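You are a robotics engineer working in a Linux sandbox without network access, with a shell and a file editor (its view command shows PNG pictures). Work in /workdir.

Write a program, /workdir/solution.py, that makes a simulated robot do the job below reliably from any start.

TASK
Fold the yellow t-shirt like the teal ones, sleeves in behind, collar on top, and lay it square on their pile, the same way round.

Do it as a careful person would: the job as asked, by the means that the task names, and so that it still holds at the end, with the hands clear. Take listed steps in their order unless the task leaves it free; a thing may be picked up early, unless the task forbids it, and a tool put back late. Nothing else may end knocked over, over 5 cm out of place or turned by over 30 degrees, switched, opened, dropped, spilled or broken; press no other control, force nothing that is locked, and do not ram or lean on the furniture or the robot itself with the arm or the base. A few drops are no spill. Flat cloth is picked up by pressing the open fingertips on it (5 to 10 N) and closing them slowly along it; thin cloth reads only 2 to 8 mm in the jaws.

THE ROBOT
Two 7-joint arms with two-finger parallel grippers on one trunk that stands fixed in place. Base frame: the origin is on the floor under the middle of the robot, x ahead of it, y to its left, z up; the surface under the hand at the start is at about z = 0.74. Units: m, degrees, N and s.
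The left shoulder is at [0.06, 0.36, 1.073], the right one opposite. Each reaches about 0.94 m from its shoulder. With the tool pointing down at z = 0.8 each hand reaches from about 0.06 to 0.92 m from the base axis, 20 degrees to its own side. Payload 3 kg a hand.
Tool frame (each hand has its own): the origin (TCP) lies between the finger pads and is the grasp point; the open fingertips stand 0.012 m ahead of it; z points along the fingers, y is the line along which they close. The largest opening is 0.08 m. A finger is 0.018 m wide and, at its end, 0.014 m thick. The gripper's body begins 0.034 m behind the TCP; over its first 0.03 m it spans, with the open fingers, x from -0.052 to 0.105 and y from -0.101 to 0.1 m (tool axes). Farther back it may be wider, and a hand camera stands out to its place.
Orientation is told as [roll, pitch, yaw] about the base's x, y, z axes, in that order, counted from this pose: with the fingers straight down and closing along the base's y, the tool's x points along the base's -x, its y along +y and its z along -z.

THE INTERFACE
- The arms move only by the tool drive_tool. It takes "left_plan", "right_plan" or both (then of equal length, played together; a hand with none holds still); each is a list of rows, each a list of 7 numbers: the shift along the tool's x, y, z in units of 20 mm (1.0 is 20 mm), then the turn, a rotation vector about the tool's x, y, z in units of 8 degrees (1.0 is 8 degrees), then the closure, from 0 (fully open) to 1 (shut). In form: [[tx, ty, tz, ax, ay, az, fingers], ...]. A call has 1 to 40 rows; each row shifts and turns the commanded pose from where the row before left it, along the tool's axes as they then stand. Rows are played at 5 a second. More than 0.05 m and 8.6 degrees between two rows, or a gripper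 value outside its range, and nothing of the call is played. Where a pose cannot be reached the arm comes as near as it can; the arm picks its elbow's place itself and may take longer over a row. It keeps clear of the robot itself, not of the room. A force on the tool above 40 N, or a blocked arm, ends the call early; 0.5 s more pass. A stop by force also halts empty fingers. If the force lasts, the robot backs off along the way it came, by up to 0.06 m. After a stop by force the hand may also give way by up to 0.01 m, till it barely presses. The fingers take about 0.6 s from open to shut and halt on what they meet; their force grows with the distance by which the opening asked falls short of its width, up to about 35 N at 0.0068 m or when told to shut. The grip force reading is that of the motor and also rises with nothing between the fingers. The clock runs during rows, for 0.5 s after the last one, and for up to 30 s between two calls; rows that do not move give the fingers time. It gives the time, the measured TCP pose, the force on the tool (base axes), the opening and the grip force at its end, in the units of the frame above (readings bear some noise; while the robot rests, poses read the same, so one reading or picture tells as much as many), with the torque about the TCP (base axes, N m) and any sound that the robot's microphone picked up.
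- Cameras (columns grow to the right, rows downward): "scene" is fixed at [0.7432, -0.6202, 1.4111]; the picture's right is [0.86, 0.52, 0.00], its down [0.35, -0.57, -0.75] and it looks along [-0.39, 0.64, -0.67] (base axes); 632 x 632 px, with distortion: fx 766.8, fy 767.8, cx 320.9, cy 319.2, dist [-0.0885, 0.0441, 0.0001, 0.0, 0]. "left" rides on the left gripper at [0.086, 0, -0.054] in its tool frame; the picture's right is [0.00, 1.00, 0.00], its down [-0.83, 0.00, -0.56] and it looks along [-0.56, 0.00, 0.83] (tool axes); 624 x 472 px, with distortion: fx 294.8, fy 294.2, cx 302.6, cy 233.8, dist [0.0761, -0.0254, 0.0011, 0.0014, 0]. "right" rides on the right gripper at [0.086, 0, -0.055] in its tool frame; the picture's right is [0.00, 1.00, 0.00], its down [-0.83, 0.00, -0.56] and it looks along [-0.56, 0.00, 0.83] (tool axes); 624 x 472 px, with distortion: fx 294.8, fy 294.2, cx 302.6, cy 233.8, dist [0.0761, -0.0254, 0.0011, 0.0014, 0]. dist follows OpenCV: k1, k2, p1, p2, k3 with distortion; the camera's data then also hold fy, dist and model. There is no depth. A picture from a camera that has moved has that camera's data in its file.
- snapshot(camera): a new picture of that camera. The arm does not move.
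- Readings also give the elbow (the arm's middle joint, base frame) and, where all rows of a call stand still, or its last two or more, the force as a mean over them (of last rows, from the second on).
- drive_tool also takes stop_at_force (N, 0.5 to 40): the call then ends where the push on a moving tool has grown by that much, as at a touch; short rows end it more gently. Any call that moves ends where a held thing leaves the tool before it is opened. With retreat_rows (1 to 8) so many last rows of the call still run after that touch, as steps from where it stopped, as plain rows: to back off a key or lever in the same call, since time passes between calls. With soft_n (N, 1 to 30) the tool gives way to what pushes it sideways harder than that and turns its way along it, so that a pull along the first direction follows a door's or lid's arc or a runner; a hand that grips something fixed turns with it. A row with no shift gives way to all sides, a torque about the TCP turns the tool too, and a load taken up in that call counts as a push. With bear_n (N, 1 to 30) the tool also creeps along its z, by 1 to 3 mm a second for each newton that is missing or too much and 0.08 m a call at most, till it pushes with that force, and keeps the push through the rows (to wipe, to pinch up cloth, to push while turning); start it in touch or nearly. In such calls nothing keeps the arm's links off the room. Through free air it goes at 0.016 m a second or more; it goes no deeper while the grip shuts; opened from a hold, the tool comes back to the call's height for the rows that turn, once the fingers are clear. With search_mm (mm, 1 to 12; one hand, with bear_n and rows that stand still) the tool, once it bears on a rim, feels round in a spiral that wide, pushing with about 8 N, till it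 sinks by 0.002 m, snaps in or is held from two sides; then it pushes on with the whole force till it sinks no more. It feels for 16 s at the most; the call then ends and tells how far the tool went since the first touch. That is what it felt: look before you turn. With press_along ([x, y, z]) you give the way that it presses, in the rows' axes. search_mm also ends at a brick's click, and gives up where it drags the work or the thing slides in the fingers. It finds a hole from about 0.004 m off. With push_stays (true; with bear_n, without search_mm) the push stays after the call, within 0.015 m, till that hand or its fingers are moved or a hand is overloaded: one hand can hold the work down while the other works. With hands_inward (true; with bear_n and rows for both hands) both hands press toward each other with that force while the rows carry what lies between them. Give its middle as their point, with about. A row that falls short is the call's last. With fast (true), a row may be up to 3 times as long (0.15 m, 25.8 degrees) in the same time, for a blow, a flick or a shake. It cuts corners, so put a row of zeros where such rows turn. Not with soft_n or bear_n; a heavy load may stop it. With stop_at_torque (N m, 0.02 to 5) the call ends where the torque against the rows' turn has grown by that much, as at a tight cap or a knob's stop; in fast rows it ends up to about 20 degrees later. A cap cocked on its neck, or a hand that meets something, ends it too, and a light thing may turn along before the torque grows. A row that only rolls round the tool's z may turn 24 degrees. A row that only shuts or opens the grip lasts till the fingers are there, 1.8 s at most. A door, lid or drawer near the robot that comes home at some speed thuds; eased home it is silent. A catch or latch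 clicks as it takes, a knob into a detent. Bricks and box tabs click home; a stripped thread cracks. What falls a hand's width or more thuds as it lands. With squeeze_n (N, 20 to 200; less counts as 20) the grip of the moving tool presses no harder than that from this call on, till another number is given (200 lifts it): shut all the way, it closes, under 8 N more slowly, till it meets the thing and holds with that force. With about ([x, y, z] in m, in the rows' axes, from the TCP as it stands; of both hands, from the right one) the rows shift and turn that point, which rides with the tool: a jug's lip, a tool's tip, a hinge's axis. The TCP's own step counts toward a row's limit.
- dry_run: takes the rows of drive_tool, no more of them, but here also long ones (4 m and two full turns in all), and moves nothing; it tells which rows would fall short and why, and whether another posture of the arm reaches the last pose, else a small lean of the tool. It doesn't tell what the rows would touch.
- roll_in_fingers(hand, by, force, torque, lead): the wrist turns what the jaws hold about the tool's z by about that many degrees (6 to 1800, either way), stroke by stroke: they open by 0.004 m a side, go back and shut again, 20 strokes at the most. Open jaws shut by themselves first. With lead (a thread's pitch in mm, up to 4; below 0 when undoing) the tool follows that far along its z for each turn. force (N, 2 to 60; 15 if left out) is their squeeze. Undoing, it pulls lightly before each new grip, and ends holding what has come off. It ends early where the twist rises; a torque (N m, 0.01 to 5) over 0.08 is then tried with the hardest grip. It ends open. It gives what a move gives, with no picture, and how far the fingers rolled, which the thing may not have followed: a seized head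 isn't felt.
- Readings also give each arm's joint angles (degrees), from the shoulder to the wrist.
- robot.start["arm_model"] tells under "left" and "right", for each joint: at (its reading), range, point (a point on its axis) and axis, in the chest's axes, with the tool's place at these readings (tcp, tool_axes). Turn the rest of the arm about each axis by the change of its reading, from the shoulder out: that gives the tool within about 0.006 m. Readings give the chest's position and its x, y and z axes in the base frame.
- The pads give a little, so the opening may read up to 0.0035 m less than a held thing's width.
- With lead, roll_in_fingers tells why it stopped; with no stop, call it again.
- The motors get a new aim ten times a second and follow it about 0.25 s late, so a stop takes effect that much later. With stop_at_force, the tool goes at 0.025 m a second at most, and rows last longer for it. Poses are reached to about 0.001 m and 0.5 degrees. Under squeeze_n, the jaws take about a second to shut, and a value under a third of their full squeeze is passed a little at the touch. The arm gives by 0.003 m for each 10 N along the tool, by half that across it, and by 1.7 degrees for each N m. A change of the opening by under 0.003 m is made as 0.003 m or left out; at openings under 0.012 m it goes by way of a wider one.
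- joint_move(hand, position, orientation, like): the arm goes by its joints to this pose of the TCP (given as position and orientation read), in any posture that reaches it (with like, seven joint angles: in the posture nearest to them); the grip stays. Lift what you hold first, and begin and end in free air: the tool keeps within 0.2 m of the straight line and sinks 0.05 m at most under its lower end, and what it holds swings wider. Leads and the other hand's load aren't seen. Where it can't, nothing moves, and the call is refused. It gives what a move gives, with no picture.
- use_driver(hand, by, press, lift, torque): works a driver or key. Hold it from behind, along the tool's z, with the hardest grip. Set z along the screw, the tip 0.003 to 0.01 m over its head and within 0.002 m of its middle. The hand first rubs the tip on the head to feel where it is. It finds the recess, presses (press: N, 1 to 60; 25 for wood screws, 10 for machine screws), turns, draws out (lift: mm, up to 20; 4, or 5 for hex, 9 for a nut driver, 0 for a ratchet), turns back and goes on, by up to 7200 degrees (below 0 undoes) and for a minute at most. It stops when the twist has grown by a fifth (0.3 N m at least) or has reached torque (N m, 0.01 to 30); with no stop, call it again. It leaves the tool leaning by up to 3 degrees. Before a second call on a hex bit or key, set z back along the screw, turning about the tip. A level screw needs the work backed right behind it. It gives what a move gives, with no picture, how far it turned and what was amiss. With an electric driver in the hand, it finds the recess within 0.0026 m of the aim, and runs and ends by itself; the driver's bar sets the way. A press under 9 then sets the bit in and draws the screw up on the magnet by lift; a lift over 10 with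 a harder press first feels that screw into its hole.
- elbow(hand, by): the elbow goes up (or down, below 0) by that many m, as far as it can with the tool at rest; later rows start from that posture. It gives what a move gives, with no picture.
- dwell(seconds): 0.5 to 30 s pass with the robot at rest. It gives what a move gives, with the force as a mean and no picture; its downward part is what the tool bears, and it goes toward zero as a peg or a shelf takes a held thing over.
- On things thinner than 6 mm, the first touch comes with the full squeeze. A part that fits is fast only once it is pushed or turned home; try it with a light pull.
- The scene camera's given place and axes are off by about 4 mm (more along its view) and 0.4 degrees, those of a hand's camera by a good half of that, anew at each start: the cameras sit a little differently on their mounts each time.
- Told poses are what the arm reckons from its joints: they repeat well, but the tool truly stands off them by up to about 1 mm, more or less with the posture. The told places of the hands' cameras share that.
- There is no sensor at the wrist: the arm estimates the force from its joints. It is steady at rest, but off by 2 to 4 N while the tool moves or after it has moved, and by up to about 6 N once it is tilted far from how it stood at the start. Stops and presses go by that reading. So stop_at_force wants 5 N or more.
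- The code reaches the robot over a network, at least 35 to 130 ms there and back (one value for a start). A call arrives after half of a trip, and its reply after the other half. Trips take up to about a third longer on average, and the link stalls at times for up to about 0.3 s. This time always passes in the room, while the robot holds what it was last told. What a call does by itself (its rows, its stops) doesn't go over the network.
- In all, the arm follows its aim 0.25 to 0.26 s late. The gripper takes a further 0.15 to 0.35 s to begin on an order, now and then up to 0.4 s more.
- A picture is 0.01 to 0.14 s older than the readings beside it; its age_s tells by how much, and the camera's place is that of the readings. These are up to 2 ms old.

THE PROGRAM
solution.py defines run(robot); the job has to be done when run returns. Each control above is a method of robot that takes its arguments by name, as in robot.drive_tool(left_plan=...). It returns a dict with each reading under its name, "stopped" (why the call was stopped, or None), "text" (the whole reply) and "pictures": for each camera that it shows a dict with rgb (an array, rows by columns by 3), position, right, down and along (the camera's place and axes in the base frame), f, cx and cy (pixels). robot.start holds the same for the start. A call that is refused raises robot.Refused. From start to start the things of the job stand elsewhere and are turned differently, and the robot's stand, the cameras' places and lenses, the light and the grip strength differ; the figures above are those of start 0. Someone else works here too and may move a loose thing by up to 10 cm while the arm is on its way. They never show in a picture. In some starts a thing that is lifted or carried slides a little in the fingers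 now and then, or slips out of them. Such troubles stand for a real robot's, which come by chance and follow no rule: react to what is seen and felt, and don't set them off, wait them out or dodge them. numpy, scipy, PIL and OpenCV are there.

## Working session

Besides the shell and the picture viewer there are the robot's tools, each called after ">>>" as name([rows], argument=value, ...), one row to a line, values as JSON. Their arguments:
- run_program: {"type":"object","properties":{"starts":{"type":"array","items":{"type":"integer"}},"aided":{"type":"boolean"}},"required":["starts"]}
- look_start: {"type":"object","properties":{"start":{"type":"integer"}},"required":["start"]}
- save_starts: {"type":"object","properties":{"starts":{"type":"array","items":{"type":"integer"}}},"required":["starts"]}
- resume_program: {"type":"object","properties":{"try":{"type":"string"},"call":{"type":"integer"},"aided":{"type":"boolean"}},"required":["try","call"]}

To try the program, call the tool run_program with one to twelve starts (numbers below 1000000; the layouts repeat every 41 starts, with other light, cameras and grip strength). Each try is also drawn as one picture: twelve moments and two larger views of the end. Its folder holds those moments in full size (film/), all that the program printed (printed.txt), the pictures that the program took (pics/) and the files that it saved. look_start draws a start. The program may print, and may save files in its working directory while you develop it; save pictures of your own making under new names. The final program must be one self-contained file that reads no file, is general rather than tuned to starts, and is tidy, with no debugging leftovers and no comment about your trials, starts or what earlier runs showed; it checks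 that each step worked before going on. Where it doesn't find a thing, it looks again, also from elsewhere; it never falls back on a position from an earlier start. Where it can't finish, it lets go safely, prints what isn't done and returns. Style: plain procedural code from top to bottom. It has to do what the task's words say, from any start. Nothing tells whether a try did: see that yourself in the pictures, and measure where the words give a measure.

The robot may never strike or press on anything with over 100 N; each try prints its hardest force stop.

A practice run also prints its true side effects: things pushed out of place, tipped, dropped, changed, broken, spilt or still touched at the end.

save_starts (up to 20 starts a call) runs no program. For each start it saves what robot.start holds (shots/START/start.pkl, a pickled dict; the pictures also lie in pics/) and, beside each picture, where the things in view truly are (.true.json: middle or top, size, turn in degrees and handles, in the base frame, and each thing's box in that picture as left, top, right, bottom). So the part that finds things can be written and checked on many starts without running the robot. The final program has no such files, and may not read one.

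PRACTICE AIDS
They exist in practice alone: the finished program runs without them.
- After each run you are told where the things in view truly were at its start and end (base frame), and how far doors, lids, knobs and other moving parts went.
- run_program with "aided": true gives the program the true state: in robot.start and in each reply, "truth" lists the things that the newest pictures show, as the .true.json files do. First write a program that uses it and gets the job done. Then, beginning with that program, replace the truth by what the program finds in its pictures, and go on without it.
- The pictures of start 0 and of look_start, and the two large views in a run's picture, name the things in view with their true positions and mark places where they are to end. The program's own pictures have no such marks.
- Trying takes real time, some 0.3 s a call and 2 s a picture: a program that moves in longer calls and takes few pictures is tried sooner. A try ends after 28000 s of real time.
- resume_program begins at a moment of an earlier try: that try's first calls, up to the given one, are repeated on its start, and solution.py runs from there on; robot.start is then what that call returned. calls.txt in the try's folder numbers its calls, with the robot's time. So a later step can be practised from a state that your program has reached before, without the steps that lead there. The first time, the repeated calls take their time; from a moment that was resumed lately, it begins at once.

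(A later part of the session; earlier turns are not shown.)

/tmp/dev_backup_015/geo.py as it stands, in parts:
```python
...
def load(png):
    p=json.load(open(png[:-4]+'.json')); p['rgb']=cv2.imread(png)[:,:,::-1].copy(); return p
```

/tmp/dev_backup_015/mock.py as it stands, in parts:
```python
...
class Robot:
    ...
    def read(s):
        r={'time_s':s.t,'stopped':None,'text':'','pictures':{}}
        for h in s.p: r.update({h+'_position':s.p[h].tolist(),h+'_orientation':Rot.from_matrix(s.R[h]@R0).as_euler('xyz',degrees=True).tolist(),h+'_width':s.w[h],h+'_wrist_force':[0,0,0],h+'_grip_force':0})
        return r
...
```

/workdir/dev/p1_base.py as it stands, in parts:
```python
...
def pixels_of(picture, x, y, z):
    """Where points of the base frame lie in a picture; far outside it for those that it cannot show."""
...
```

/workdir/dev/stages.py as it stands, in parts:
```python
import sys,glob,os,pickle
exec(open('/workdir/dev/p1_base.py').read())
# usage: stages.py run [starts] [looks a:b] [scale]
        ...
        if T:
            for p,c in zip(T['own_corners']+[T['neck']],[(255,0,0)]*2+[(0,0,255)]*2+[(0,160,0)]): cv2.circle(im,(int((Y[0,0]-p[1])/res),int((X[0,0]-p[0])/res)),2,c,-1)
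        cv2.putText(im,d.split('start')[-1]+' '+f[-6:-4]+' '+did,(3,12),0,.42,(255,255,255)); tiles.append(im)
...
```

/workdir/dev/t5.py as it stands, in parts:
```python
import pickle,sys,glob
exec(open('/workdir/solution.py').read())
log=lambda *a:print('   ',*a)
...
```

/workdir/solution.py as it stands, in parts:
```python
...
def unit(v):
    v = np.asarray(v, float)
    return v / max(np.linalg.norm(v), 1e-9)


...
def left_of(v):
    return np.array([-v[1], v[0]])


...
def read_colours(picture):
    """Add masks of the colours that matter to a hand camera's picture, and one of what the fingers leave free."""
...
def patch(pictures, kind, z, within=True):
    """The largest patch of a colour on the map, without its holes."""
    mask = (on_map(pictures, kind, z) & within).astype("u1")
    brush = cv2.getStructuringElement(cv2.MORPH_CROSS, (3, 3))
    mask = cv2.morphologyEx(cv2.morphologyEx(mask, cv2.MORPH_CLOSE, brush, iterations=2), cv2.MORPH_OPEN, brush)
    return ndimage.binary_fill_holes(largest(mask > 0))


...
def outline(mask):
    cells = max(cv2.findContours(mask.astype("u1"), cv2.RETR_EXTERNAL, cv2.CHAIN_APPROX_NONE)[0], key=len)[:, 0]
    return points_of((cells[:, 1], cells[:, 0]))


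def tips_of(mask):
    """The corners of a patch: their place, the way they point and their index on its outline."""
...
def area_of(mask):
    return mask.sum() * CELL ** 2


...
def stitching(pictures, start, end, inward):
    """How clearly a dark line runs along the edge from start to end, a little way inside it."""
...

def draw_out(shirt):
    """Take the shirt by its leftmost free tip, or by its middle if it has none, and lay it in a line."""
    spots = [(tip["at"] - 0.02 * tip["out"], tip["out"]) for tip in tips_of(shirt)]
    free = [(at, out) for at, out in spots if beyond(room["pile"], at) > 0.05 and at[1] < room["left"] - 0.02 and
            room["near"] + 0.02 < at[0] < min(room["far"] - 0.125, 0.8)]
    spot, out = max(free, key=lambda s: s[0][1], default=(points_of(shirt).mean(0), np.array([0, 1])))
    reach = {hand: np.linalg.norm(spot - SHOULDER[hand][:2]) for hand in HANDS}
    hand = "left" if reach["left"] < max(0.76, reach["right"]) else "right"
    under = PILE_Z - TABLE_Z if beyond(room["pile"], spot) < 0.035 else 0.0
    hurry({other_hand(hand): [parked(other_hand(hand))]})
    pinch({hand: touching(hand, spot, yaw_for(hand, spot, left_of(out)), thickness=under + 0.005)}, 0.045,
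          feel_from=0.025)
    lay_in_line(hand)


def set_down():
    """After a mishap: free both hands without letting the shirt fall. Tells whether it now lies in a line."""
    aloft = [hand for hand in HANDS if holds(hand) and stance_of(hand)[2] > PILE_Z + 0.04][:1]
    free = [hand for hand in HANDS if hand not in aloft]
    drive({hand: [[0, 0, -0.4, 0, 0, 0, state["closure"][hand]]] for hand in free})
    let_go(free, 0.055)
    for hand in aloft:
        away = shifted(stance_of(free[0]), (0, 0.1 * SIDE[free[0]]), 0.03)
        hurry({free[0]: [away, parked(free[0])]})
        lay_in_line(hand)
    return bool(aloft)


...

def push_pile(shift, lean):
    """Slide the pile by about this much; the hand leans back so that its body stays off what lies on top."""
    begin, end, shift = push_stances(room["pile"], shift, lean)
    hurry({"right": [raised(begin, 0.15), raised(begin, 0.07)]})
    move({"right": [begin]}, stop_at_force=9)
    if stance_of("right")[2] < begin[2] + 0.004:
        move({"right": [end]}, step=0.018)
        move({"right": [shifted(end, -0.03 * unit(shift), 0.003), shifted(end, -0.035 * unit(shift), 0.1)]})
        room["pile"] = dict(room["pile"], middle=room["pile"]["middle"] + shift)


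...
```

View /workdir/dev/o.png

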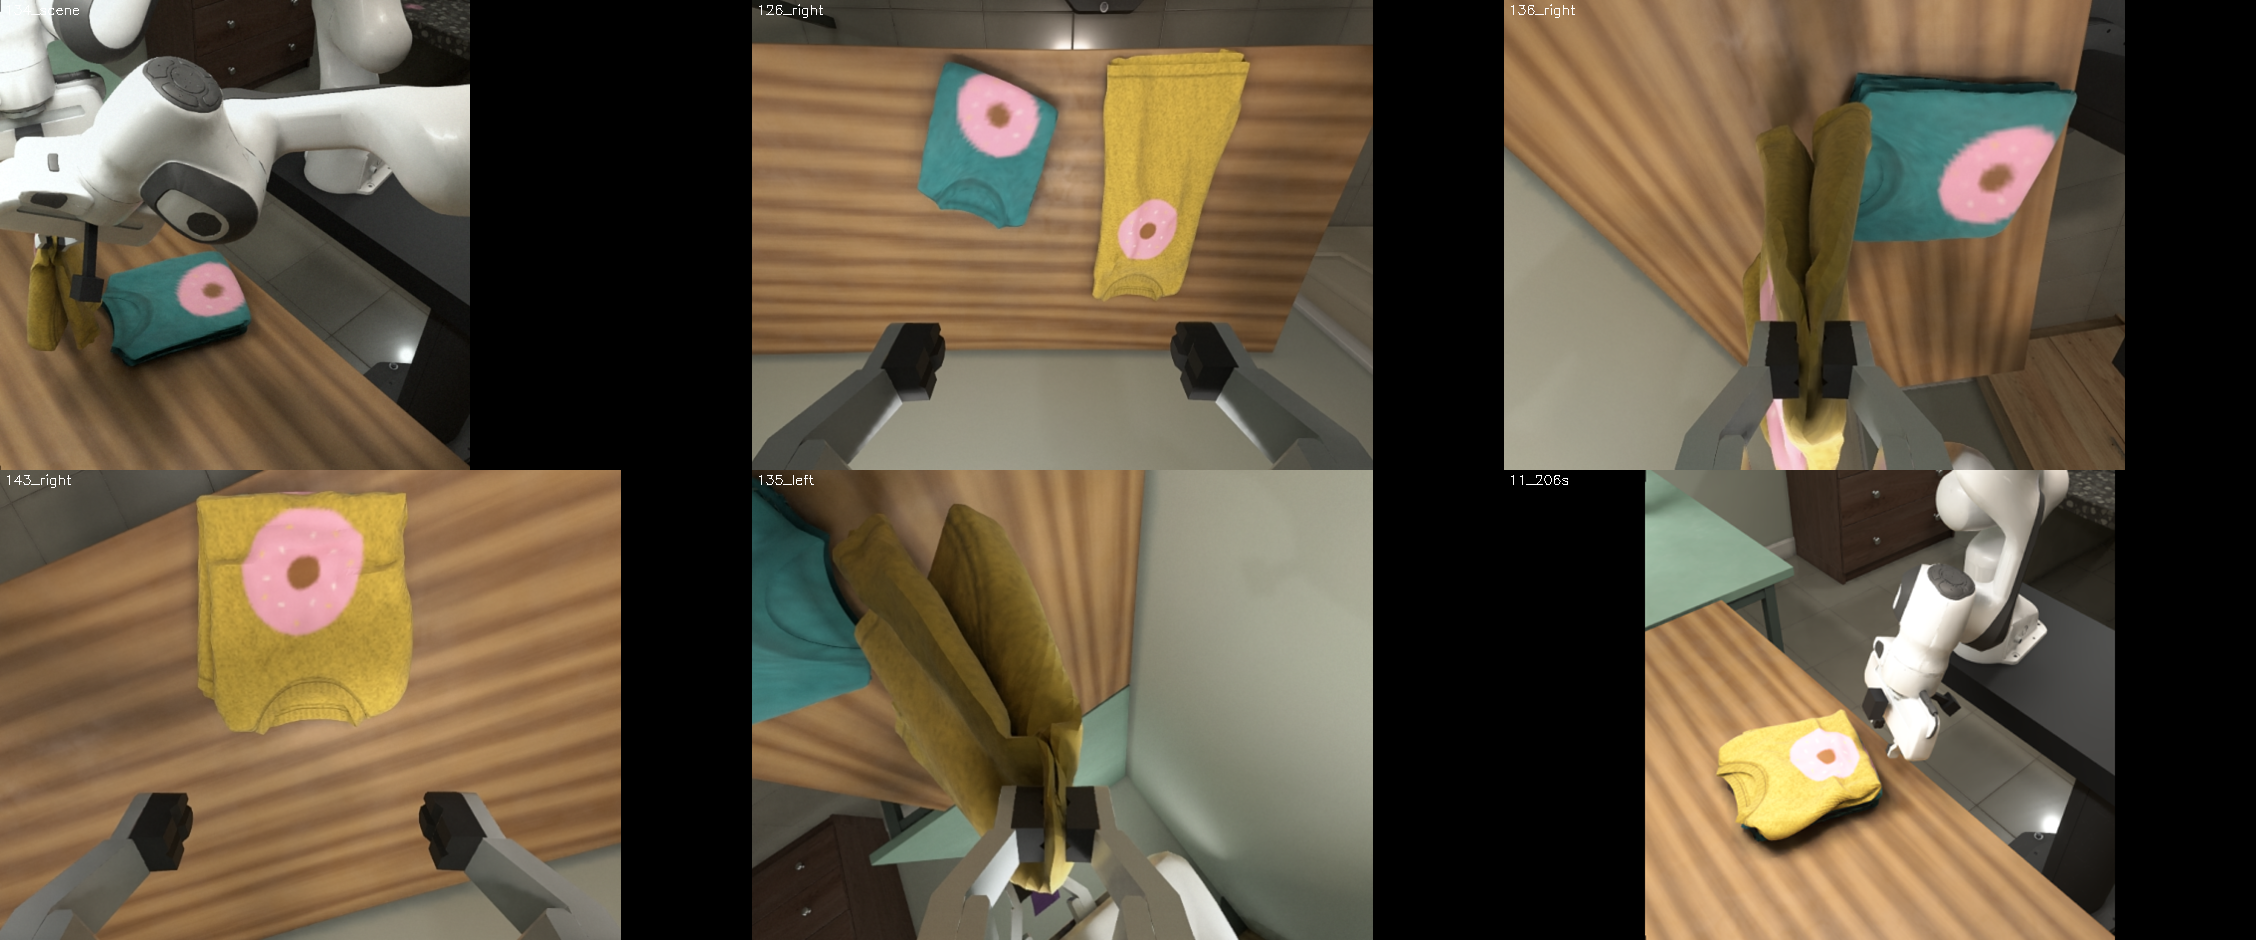

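```bash
cd /workdir && nproc; cat > dev/pick.py <<'E'
import sys,pickle
exec(open('/workdir/dev/p1_base.py').read())
# usage: pick.py res cols run:start:look ...
res=float(sys.argv[1]); cols=int(sys.argv[2]); tiles=[]
for a in sys.argv[3:]:
    r,s,l=a.split(':')
    pics,T,rm,did=pickle.load(open('/workdir/runs/%03d_start%s/l%02d.pkl'%(int(r),s,int(l)),'rb'))
    X,Y=np.meshgrid(rm['front']+np.arange(0.47,-0.06,-res),rm['middle']+np.arange(0.28,-0.28,-res),indexing='ij')
    p=min(pics,key=lambda p:(p['rgb'][...,0]>250).mean())
    im=cv2.remap(p['rgb'],*pixels_of(p,X,Y,.746),cv2.INTER_CUBIC)
    if T:
        for p,c in zip(T['own_corners']+[T['neck']],[(255,0,0)]*2+[(0,0,255)]*2+[(0,160,0)]): cv2.circle(im,(int((Y[0,0]-p[1])/res),int((X[0,0]-p[0])/res)),2,c,-1)
    cv2.putText(im,a+' '+did,(3,12),0,.42,(255,255,255)); tiles.append(im)
while len(tiles)%cols: tiles.append(tiles[0]*0)
cv2.imwrite('/workdir/dev/o.png',np.vstack([np.hstack(tiles[i:i+cols]) for i in range(0,len(tiles),cols)])[:,:,::-1])
E
python3 dev/pick.py 0.0015 5 16:10:3 16:19:3 16:28:3 16:28:4 16:28:5 16:39:3 16:39:4 16:0:10 16:1:2 16:16:2; for s in 10 19 39 0; do grep -E "flat 0" runs/016_start$s/log.txt | head -3| tr '\n' '|'; echo; done; grep -A6 "== tuck" runs/016_start39/log.txt | cut -c1-170; grep "flat 1" runs/016_start39/log.txt
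```

```text
2
80.5 flat 0 [0.889 1.057 2.705 0.848 0.   ] [0.264 0.035]|104.5 flat 0 [0.478 0.924 2.95  1.182 0.   ] [0.264 0.038]|128.9 flat 0 [1.971 2.883 7.116 3.576 0.   ] [ 0.252 -0.093]|
93.8 flat 0 [0.58  0.71  2.632 0.579 0.   ] [0.265 0.034]|117.1 flat 0 [0.727 0.665 2.556 0.591 0.   ] [0.261 0.033]|142.1 flat 0 [0.622 0.521 2.242 0.745 0.   ] [0.266 0.029]|
85.2 flat 0 [0.483 0.47  0.811 0.222 0.   ] [0.267 0.011]|107.8 flat 0 [2.904 3.463 3.817 2.591 0.   ] [0.267 0.05 ]|160.3 flat 0 [3.402 6.318 6.761 6.56  0.   ] [0.247 0.088]|
204.2 flat 0 [1.476 1.987 8.19  0.978 0.   ] [ 0.156 -0.002]|
85.2 == tuck_side
88.1     8 fast l [0.84  0.158 0.76 ] [2. 9. 0.] w45.0 F[0. 1. 0.] r [0.484 0.148 0.76 ] [ 2.  0. -0.] w45.0 F[-1.  0.  0.] 
97.7     18 bear_n l [0.842 0.157 0.756] [ 1.  9. -0.] w4.8 F[0. 2. 7.] r [0.485 0.15  0.754] [2. 0. 0.] w3.3 F[ 0. -0.  7.] 
102.5     20 l [0.84  0.161 0.762] [  2.   9. -11.] w4.3 F[0. 1. 1.] r [0.483 0.147 0.761] [  2.   0. -12.] w3.0 F[-1. -1.  2.] 
104.8     3 l [0.833 0.171 0.81 ] [  2.   9. -11.] w35.4 F[ 0.  0. -1.] r [0.483 0.158 0.81 ] [  2.   0. -12.] w34.9 F[-0. -1.  0.] 
106.0     3 r [0.488 0.037 0.84 ] [  2.   0. -12.] w34.9 F[-0.  0.  0.] 
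107.8     6 fast l [0.578 0.248 1.17 ] [ 0. -7. -0.] w80.0 F[-1.  0. -1.] r [ 0.578 -0.091  1.17 ] [ 0. -8. -0.] w80.0 F[-1.  0. -1.] 
85.2 flat 1 [0.281 0.322 0.549 0.149 3.732] [0.266 0.007]
107.8 flat 1 [0.247 0.208 0.644 8.537 1.544] [ 0.27  -0.003]
160.3 flat 1 [0.449 0.482 4.081 7.791 7.505] [0.272 0.053]
```

View /workdir/dev/o.png

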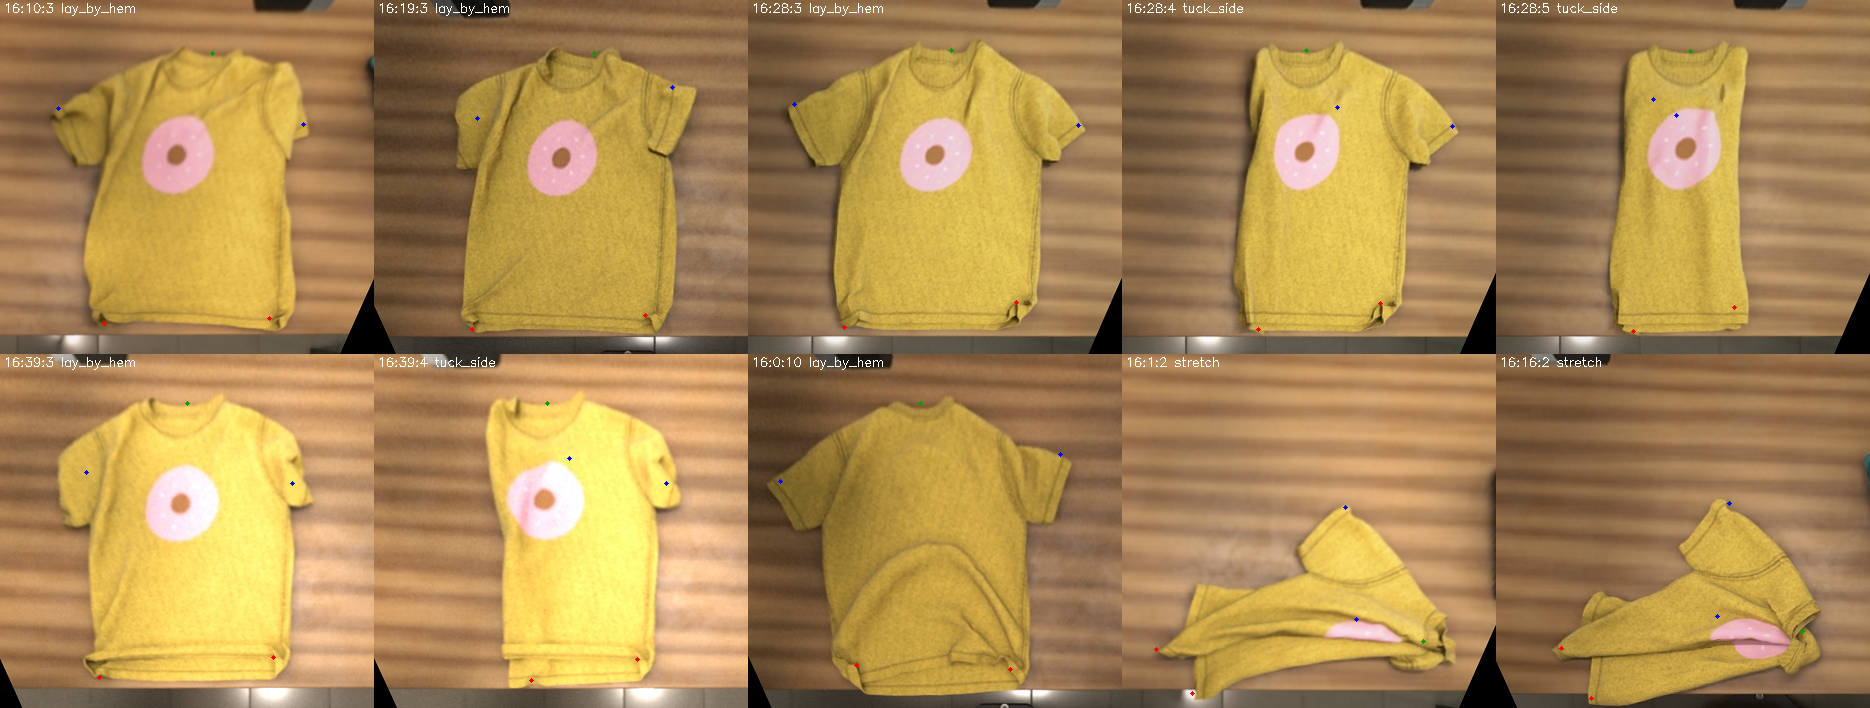

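```bash
cd /workdir && python3 -c "
import pickle
d=pickle.load(open('runs/006_start1/l2.pkl','rb'));print([type(x) for x in d], d[1] if not isinstance(d[1],dict) else d[1].keys(), d[2:])"; cat > dev/hemset.py <<'E'
import pickle,sys,glob,os
exec(open('/workdir/solution.py').read())
out=pickle.load(open('/tmp/hemset.pkl','rb')) if os.path.exists('/tmp/hemset.pkl') else {}
for f in sorted(glob.glob('/workdir/runs/0*/l[0-9]*.pkl')):
    if f in out or int(f.split('/')[-2][:3]) in (4,5,7,8,10,11,12,13): continue
    d=pickle.load(open(f,'rb')); T=d[1]
    if not T or (len(d)>3 and d[3] in('set_down','draw_out','','tuck_side','push_pile')): continue
    P=[read_colours(p) for p in d[0]]; mask=patch(P,'shirt',.746)
    rim,tips=outline(mask),tips_of(mask); H=np.array(T['own_corners'])[:2,:2]; C=[]
    for a in tips:
        for b in tips:
            L=np.linalg.norm(b['at']-a['at']); edge=np.roll(rim,-a['index'],0)[:(b['index']-a['index'])%len(rim)]
            if not .17<L<.35: continue
            inward=left_of(unit(b['at']-a['at']))
            if np.abs((edge-a['at'])@inward).max()>.03: continue
            inward*=np.sign((rim.mean(0)-a['at'])@inward)
            E=np.array([a['at'],b['at']]); err=min(np.linalg.norm(E-H,axis=1).max(),np.linalg.norm(E[::-1]-H,axis=1).max())
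            spots=a['at']+np.linspace(.12,.88,210)[:,None,None]*(b['at']-a['at'])+np.arange(-.035,.08,.001)[:,None]*inward
            S=[]
            for p in P:
                w=pixels_of(p,spots[...,0],spots[...,1],.746)
                S.append((cv2.remap(p['rgb'],*w,cv2.INTER_CUBIC),cv2.remap(p['light'],*w,cv2.INTER_CUBIC),cv2.remap(p['shirt'].astype('f'),*w,cv2.INTER_LINEAR)))
            C.append(dict(err=err,L=L,inward=inward,a=a,b=b,S=S,old=stitching(P,a['at'],b['at'],inward),depth=((rim-a['at'])@inward).max(),bow=np.abs((edge-a['at'])@inward).max(),area=area_of(mask),xmin=rim[:,0].min()))
    out[f]=(d[3] if len(d)>3 else '',C)
pickle.dump(out,open('/tmp/hemset.pkl','wb'))
A=[c for d,C in out.values() for c in C if c['area']>.048]
print(len(out),len(A),sum(c['err']<.045 for c in A))
print('true',np.sort([c['old'] for c in A if c['err']<.045])[:30]); print('false',np.sort([c['old'] for c in A if c['err']>.09])[-30:])
E
time python3 dev/hemset.py
```

```text
[<class 'list'>, <class 'dict'>, <class 'numpy.float64'>, <class 'numpy.float64'>] dict_keys(['name', 'centre', 'corners', 'top_z', 'own_corners', 'lies_open', 'neck']) (np.float64(0.43999999999999995), np.float64(0.03999999999999998))
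124 225 52
true [0.    0.    0.006 0.055 0.07  0.071 0.074 0.078 0.08  0.081 0.081 0.082 0.082 0.083 0.085 0.086 0.087 0.087 0.088 0.089 0.089 0.091 0.091 0.091 0.093 0.095 0.096 0.097 0.098 0.098]
false [0.025 0.025 0.025 0.027 0.028 0.03  0.033 0.035 0.036 0.037 0.041 0.042 0.044 0.044 0.046 0.05  0.058 0.064 0.065 0.066 0.068 0.071 0.077 0.082 0.088 0.088 0.094 0.12  0.201 0.269]
real	0m54.954s
user	0m39.599s
sys	0m5.698s
```

```bash
cd /workdir && cat > dev/hemeval.py <<'E'
import pickle,numpy as np,cv2
from scipy import ndimage
out=pickle.load(open('/tmp/hemset.pkl','rb'))
A=[]
for f,(d,C) in out.items():
    for c in C:
        if c['area']>.048: c['f']=f.split('runs/')[1].replace('_start',':').replace('/l',':')[1:-4]; c['did']=d; A.append(c)
def aligned(light,cloth):
    edge=ndimage.gaussian_filter1d(ndimage.median_filter((1-cloth[:,:70]).sum(1),9),4)
    cols=(edge[:,None]+np.arange(0,45)).astype('f'); rows=np.indices(cols.shape)[0].astype('f')
    return cv2.remap(light,cols,rows,cv2.INTER_LINEAR,borderMode=cv2.BORDER_REPLICATE)
def score(c):
    best=0
    for rgb,light,cloth in c['S']:
        al=aligned(light,cloth)
        al=ndimage.gaussian_filter(al,(9,.8))
        dip=np.minimum(np.roll(al,5,1),np.roll(al,-5,1))-al
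        near=ndimage.maximum_filter1d(dip,5,axis=1)[:,13:27]
        s=np.percentile(near,30,axis=0)
        if s.max()>best: best=s.max(); c['at']=13+np.median(dip[:,13:27],0).argmax(); c['al']=aligned(rgb,cloth)
    if 'al' not in c: c['al']=aligned(rgb,cloth); c['at']=0
    return best
for c in A: c['new']=score(c)
T=sorted([c for c in A if c['err']<.045],key=lambda c:c['new']); F=sorted([c for c in A if c['err']>=.045],key=lambda c:-c['new'])
print(np.round([c['new'] for c in T],3),[int(c['at']) for c in T])
tiles=[]
for c in T[:8]+F[:24]:
    im=np.vstack([np.zeros((22,420,3),'u1'),cv2.resize(c['al'].transpose(1,0,2),None,fx=2,fy=2)])
    cv2.putText(im,'%s %s e%.2f L%.2f s%.3f/%.3f @%d D%.2f in%d'%(c['f'],c['did'][:3],c['err'],c['L'],c['new'],c['old'],c['at'],c['depth'],np.degrees(np.arctan2(*c['inward'][::-1]))),(2,15),0,.42,(255,255,255)); tiles.append(im)
cv2.imwrite('/workdir/dev/o.png',np.vstack([np.hstack(tiles[i:i+4]) for i in range(0,32,4)])[:,:,::-1])
E
python3 dev/hemeval.py
```

```text
[0.    0.    0.    0.009 0.017 0.017 0.039 0.05  0.05  0.052 0.057 0.064
 0.065 0.066 0.071 0.074 0.074 0.076 0.077 0.078 0.078 0.078 0.078 0.08
 0.083 0.084 0.085 0.085 0.085 0.085 0.086 0.087 0.087 0.087 0.087 0.088
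 0.088 0.088 0.089 0.091 0.092 0.093 0.095 0.097 0.1   0.103 0.106 0.107
 0.11  0.116 0.116 0.125] [0, 0, 0, 13, 13, 16, 25, 13, 16, 16, 16, 16, 14, 14, 16, 15, 16, 18, 15, 13, 14, 14, 14, 14, 15, 15, 20, 22, 16, 14, 14, 16, 19, 15, 13, 14, 23, 14, 20, 15, 16, 26, 13, 13, 15, 16, 15, 15, 13, 14, 21, 20]Traceback (most recent call last):
  File "/workdir/dev/hemeval.py", line 29, in <module>
    cv2.putText(im,'%s %s e%.2f L%.2f s%.3f/%.3f @%d D%.2f in%d'%(c['f'],c['did'][:3],c['err'],c['L'],c['new'],c['old'],c['at'],c['depth'],np.degrees(np.arctan2(*c['inward'][::-1]))),(2,15),0,.42,(255,255,255)); tiles.append(im)
                                                                         ~~~~~~~~^^^^
IndexError: invalid index to scalar variable.
```

View /workdir/dev/o.png

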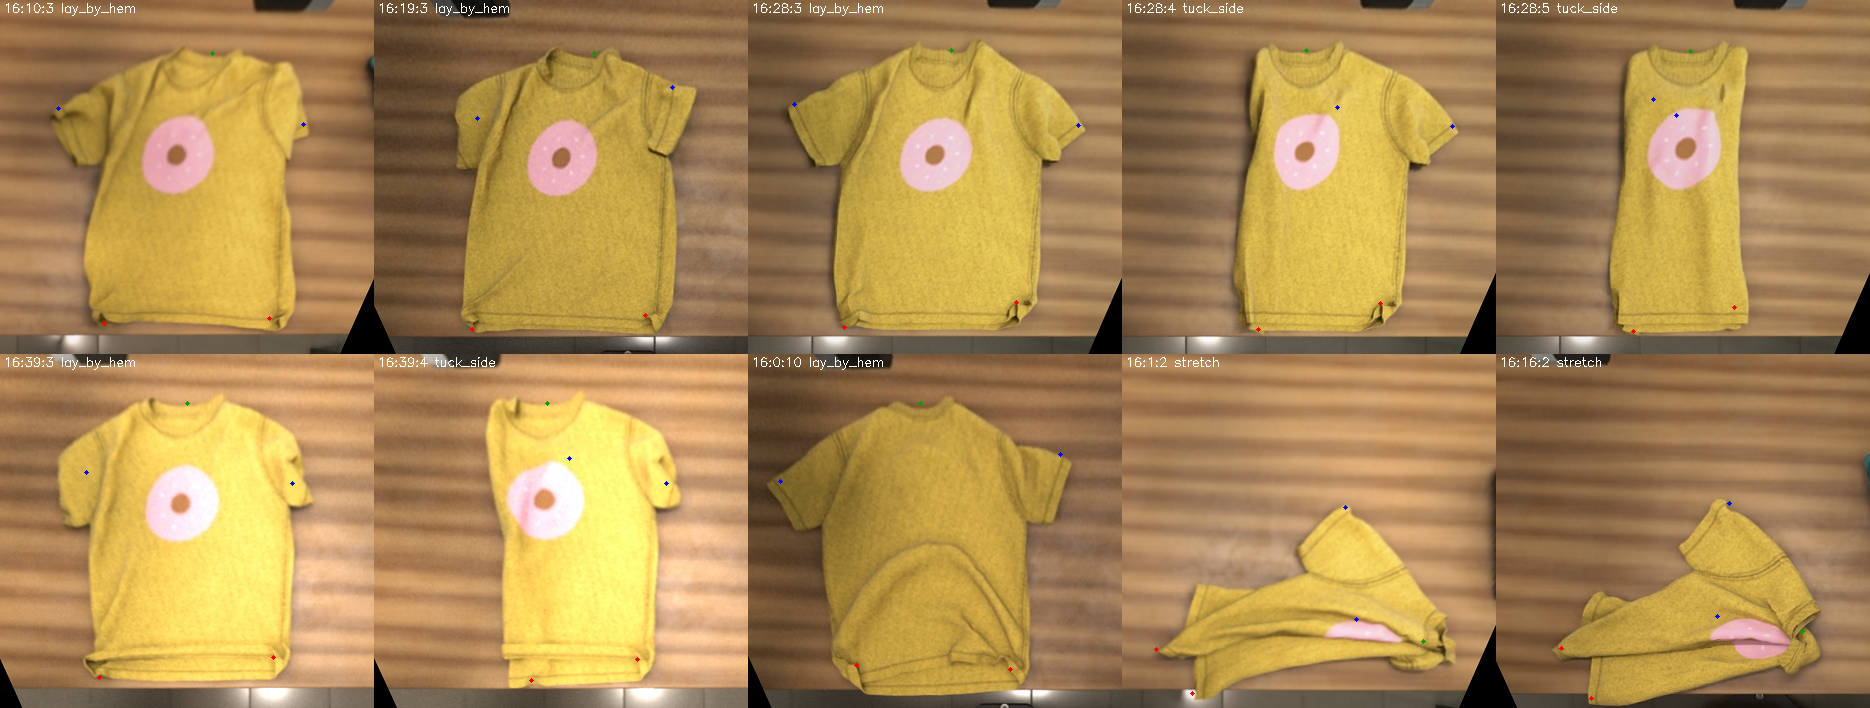

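```bash
cd /workdir && sed -i "s/c\['did'\]=d;/c['did']=d if isinstance(d,str) else '';/" dev/hemeval.py && rm dev/o.png && python3 dev/hemeval.py >/dev/null
```

```text
(no output)
```

View /workdir/dev/o.png

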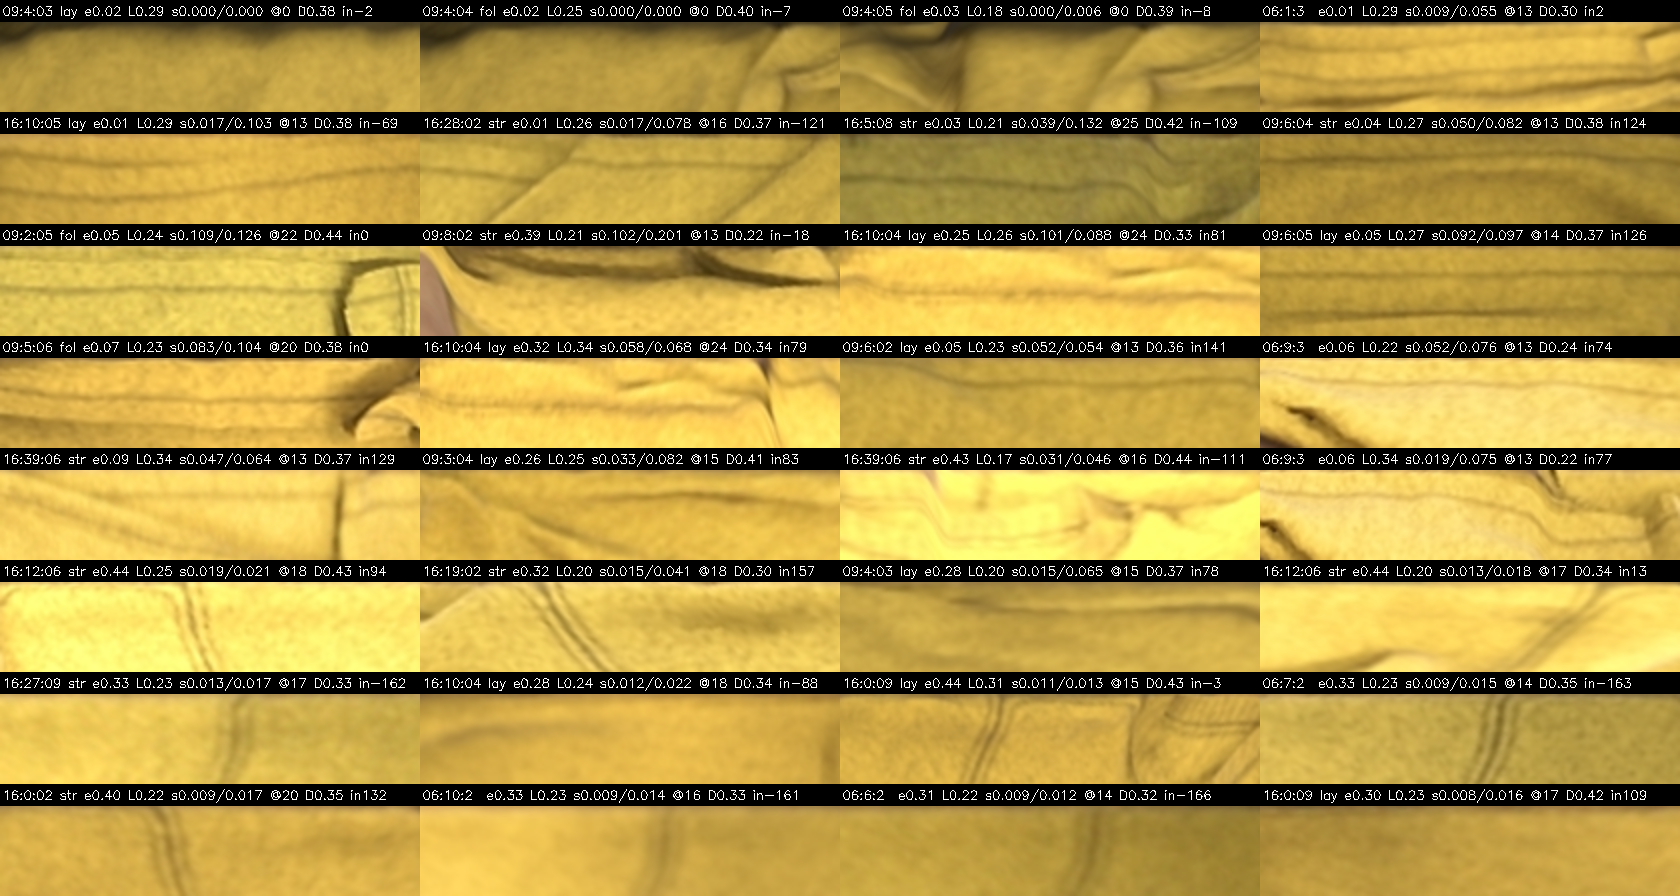

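```bash
cd /workdir && python3 - <<'E'
import pickle,numpy as np
o=pickle.load(open('/tmp/hemset.pkl','rb'))
for k in ('12/l04','12/l06','10/l07','0/l08','19/l07'):
    print(k,[(round(c['err'],2),round(c['L'],3),round(float(c['old']),3)) for c in o['/workdir/runs/016_start%s.pkl'%k][1]])
print(np.sort([round(c['L'],3) for d,C in o.values() for c in C if c['err']<.045 and c['inward'][0]<.35 and c['area']>.048]))
exec(open('/workdir/solution.py').read())
for k in ('12/l04','12/l06','10/l07'):
    d=pickle.load(open('/workdir/runs/016_start%s.pkl'%k,'rb')); P=[read_colours(p) for p in d[0]]; m=patch(P,'shirt',.746)
    print(k,area_of(m),[area_of(patch([p],'shirt',.746)) for p in P],[t['at'] for t in tips_of(m)],d[1]['own_corners'][:2])
E
grep -B1 -A1 area runs/016_start12/log.txt | grep -E "area|==" | sed -n 9,14p
```

```text
12/l04 [(np.float64(0.01), np.float64(0.269), 0.097), (np.float64(0.45), np.float64(0.221), 0.009)]
12/l06 [(np.float64(0.01), np.float64(0.268), 0.113), (np.float64(0.44), np.float64(0.203), 0.018), (np.float64(0.44), np.float64(0.249), 0.021)]
10/l07 [(np.float64(0.46), np.float64(0.176), 0.018), (np.float64(0.02), np.float64(0.237), 0.081), (np.float64(0.26), np.float64(0.26), 0.009)]
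0/l08 [(np.float64(0.44), np.float64(0.299), 0.088), (np.float64(0.44), np.float64(0.222), 0.011), (np.float64(0.23), np.float64(0.222), 0.012), (np.float64(0.02), np.float64(0.232), 0.091)]
19/l07 [(np.float64(0.43), np.float64(0.176), 0.044), (np.float64(0.27), np.float64(0.223), 0.016)]
[0.214 0.232 0.237 0.243 0.25  0.257 0.263 0.264 0.265 0.268 0.269 0.269
 0.271 0.272 0.272 0.273 0.277 0.277 0.278 0.28  0.282 0.287 0.289 0.289
 0.292 0.292 0.293 0.294 0.304]
12/l04 0.10732399999999999 [0.110276, 0.111096] [array([0.582, 0.252]), array([0.496, 0.232]), array([ 0.516, -0.2  ]), array([ 0.778, -0.138]), array([0.764, 0.11 ]), array([0.792, 0.184])] [[0.77, -0.144, 0.742], [0.517, -0.195, 0.755]]
12/l06 0.100588 [0.105032, 0.104708] [array([0.746, 0.128]), array([0.484, 0.186]), array([ 0.444, -0.046]), array([ 0.49 , -0.244]), array([ 0.738, -0.224]), array([ 0.722, -0.13 ])] [[0.489, 0.191, 0.754], [0.744, 0.126, 0.743]]
10/l07 0.08108399999999999 [0.08373599999999999, 0.082024] [array([0.66 , 0.076]), array([0.604, 0.21 ]), array([0.606, 0.298]), array([0.43 , 0.302]), array([ 0.468, -0.166]), array([ 0.67 , -0.042])] [[0.452, -0.156, 0.767], [0.673, -0.042, 0.751]]
102.8 area 0.1073 None [0.09740496]
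102.8 == draw_out
133.1 area 0.0396 None []
133.1 == stretch
157.3 area 0.1006 None [0.1127224]
157.3 == draw_out
```

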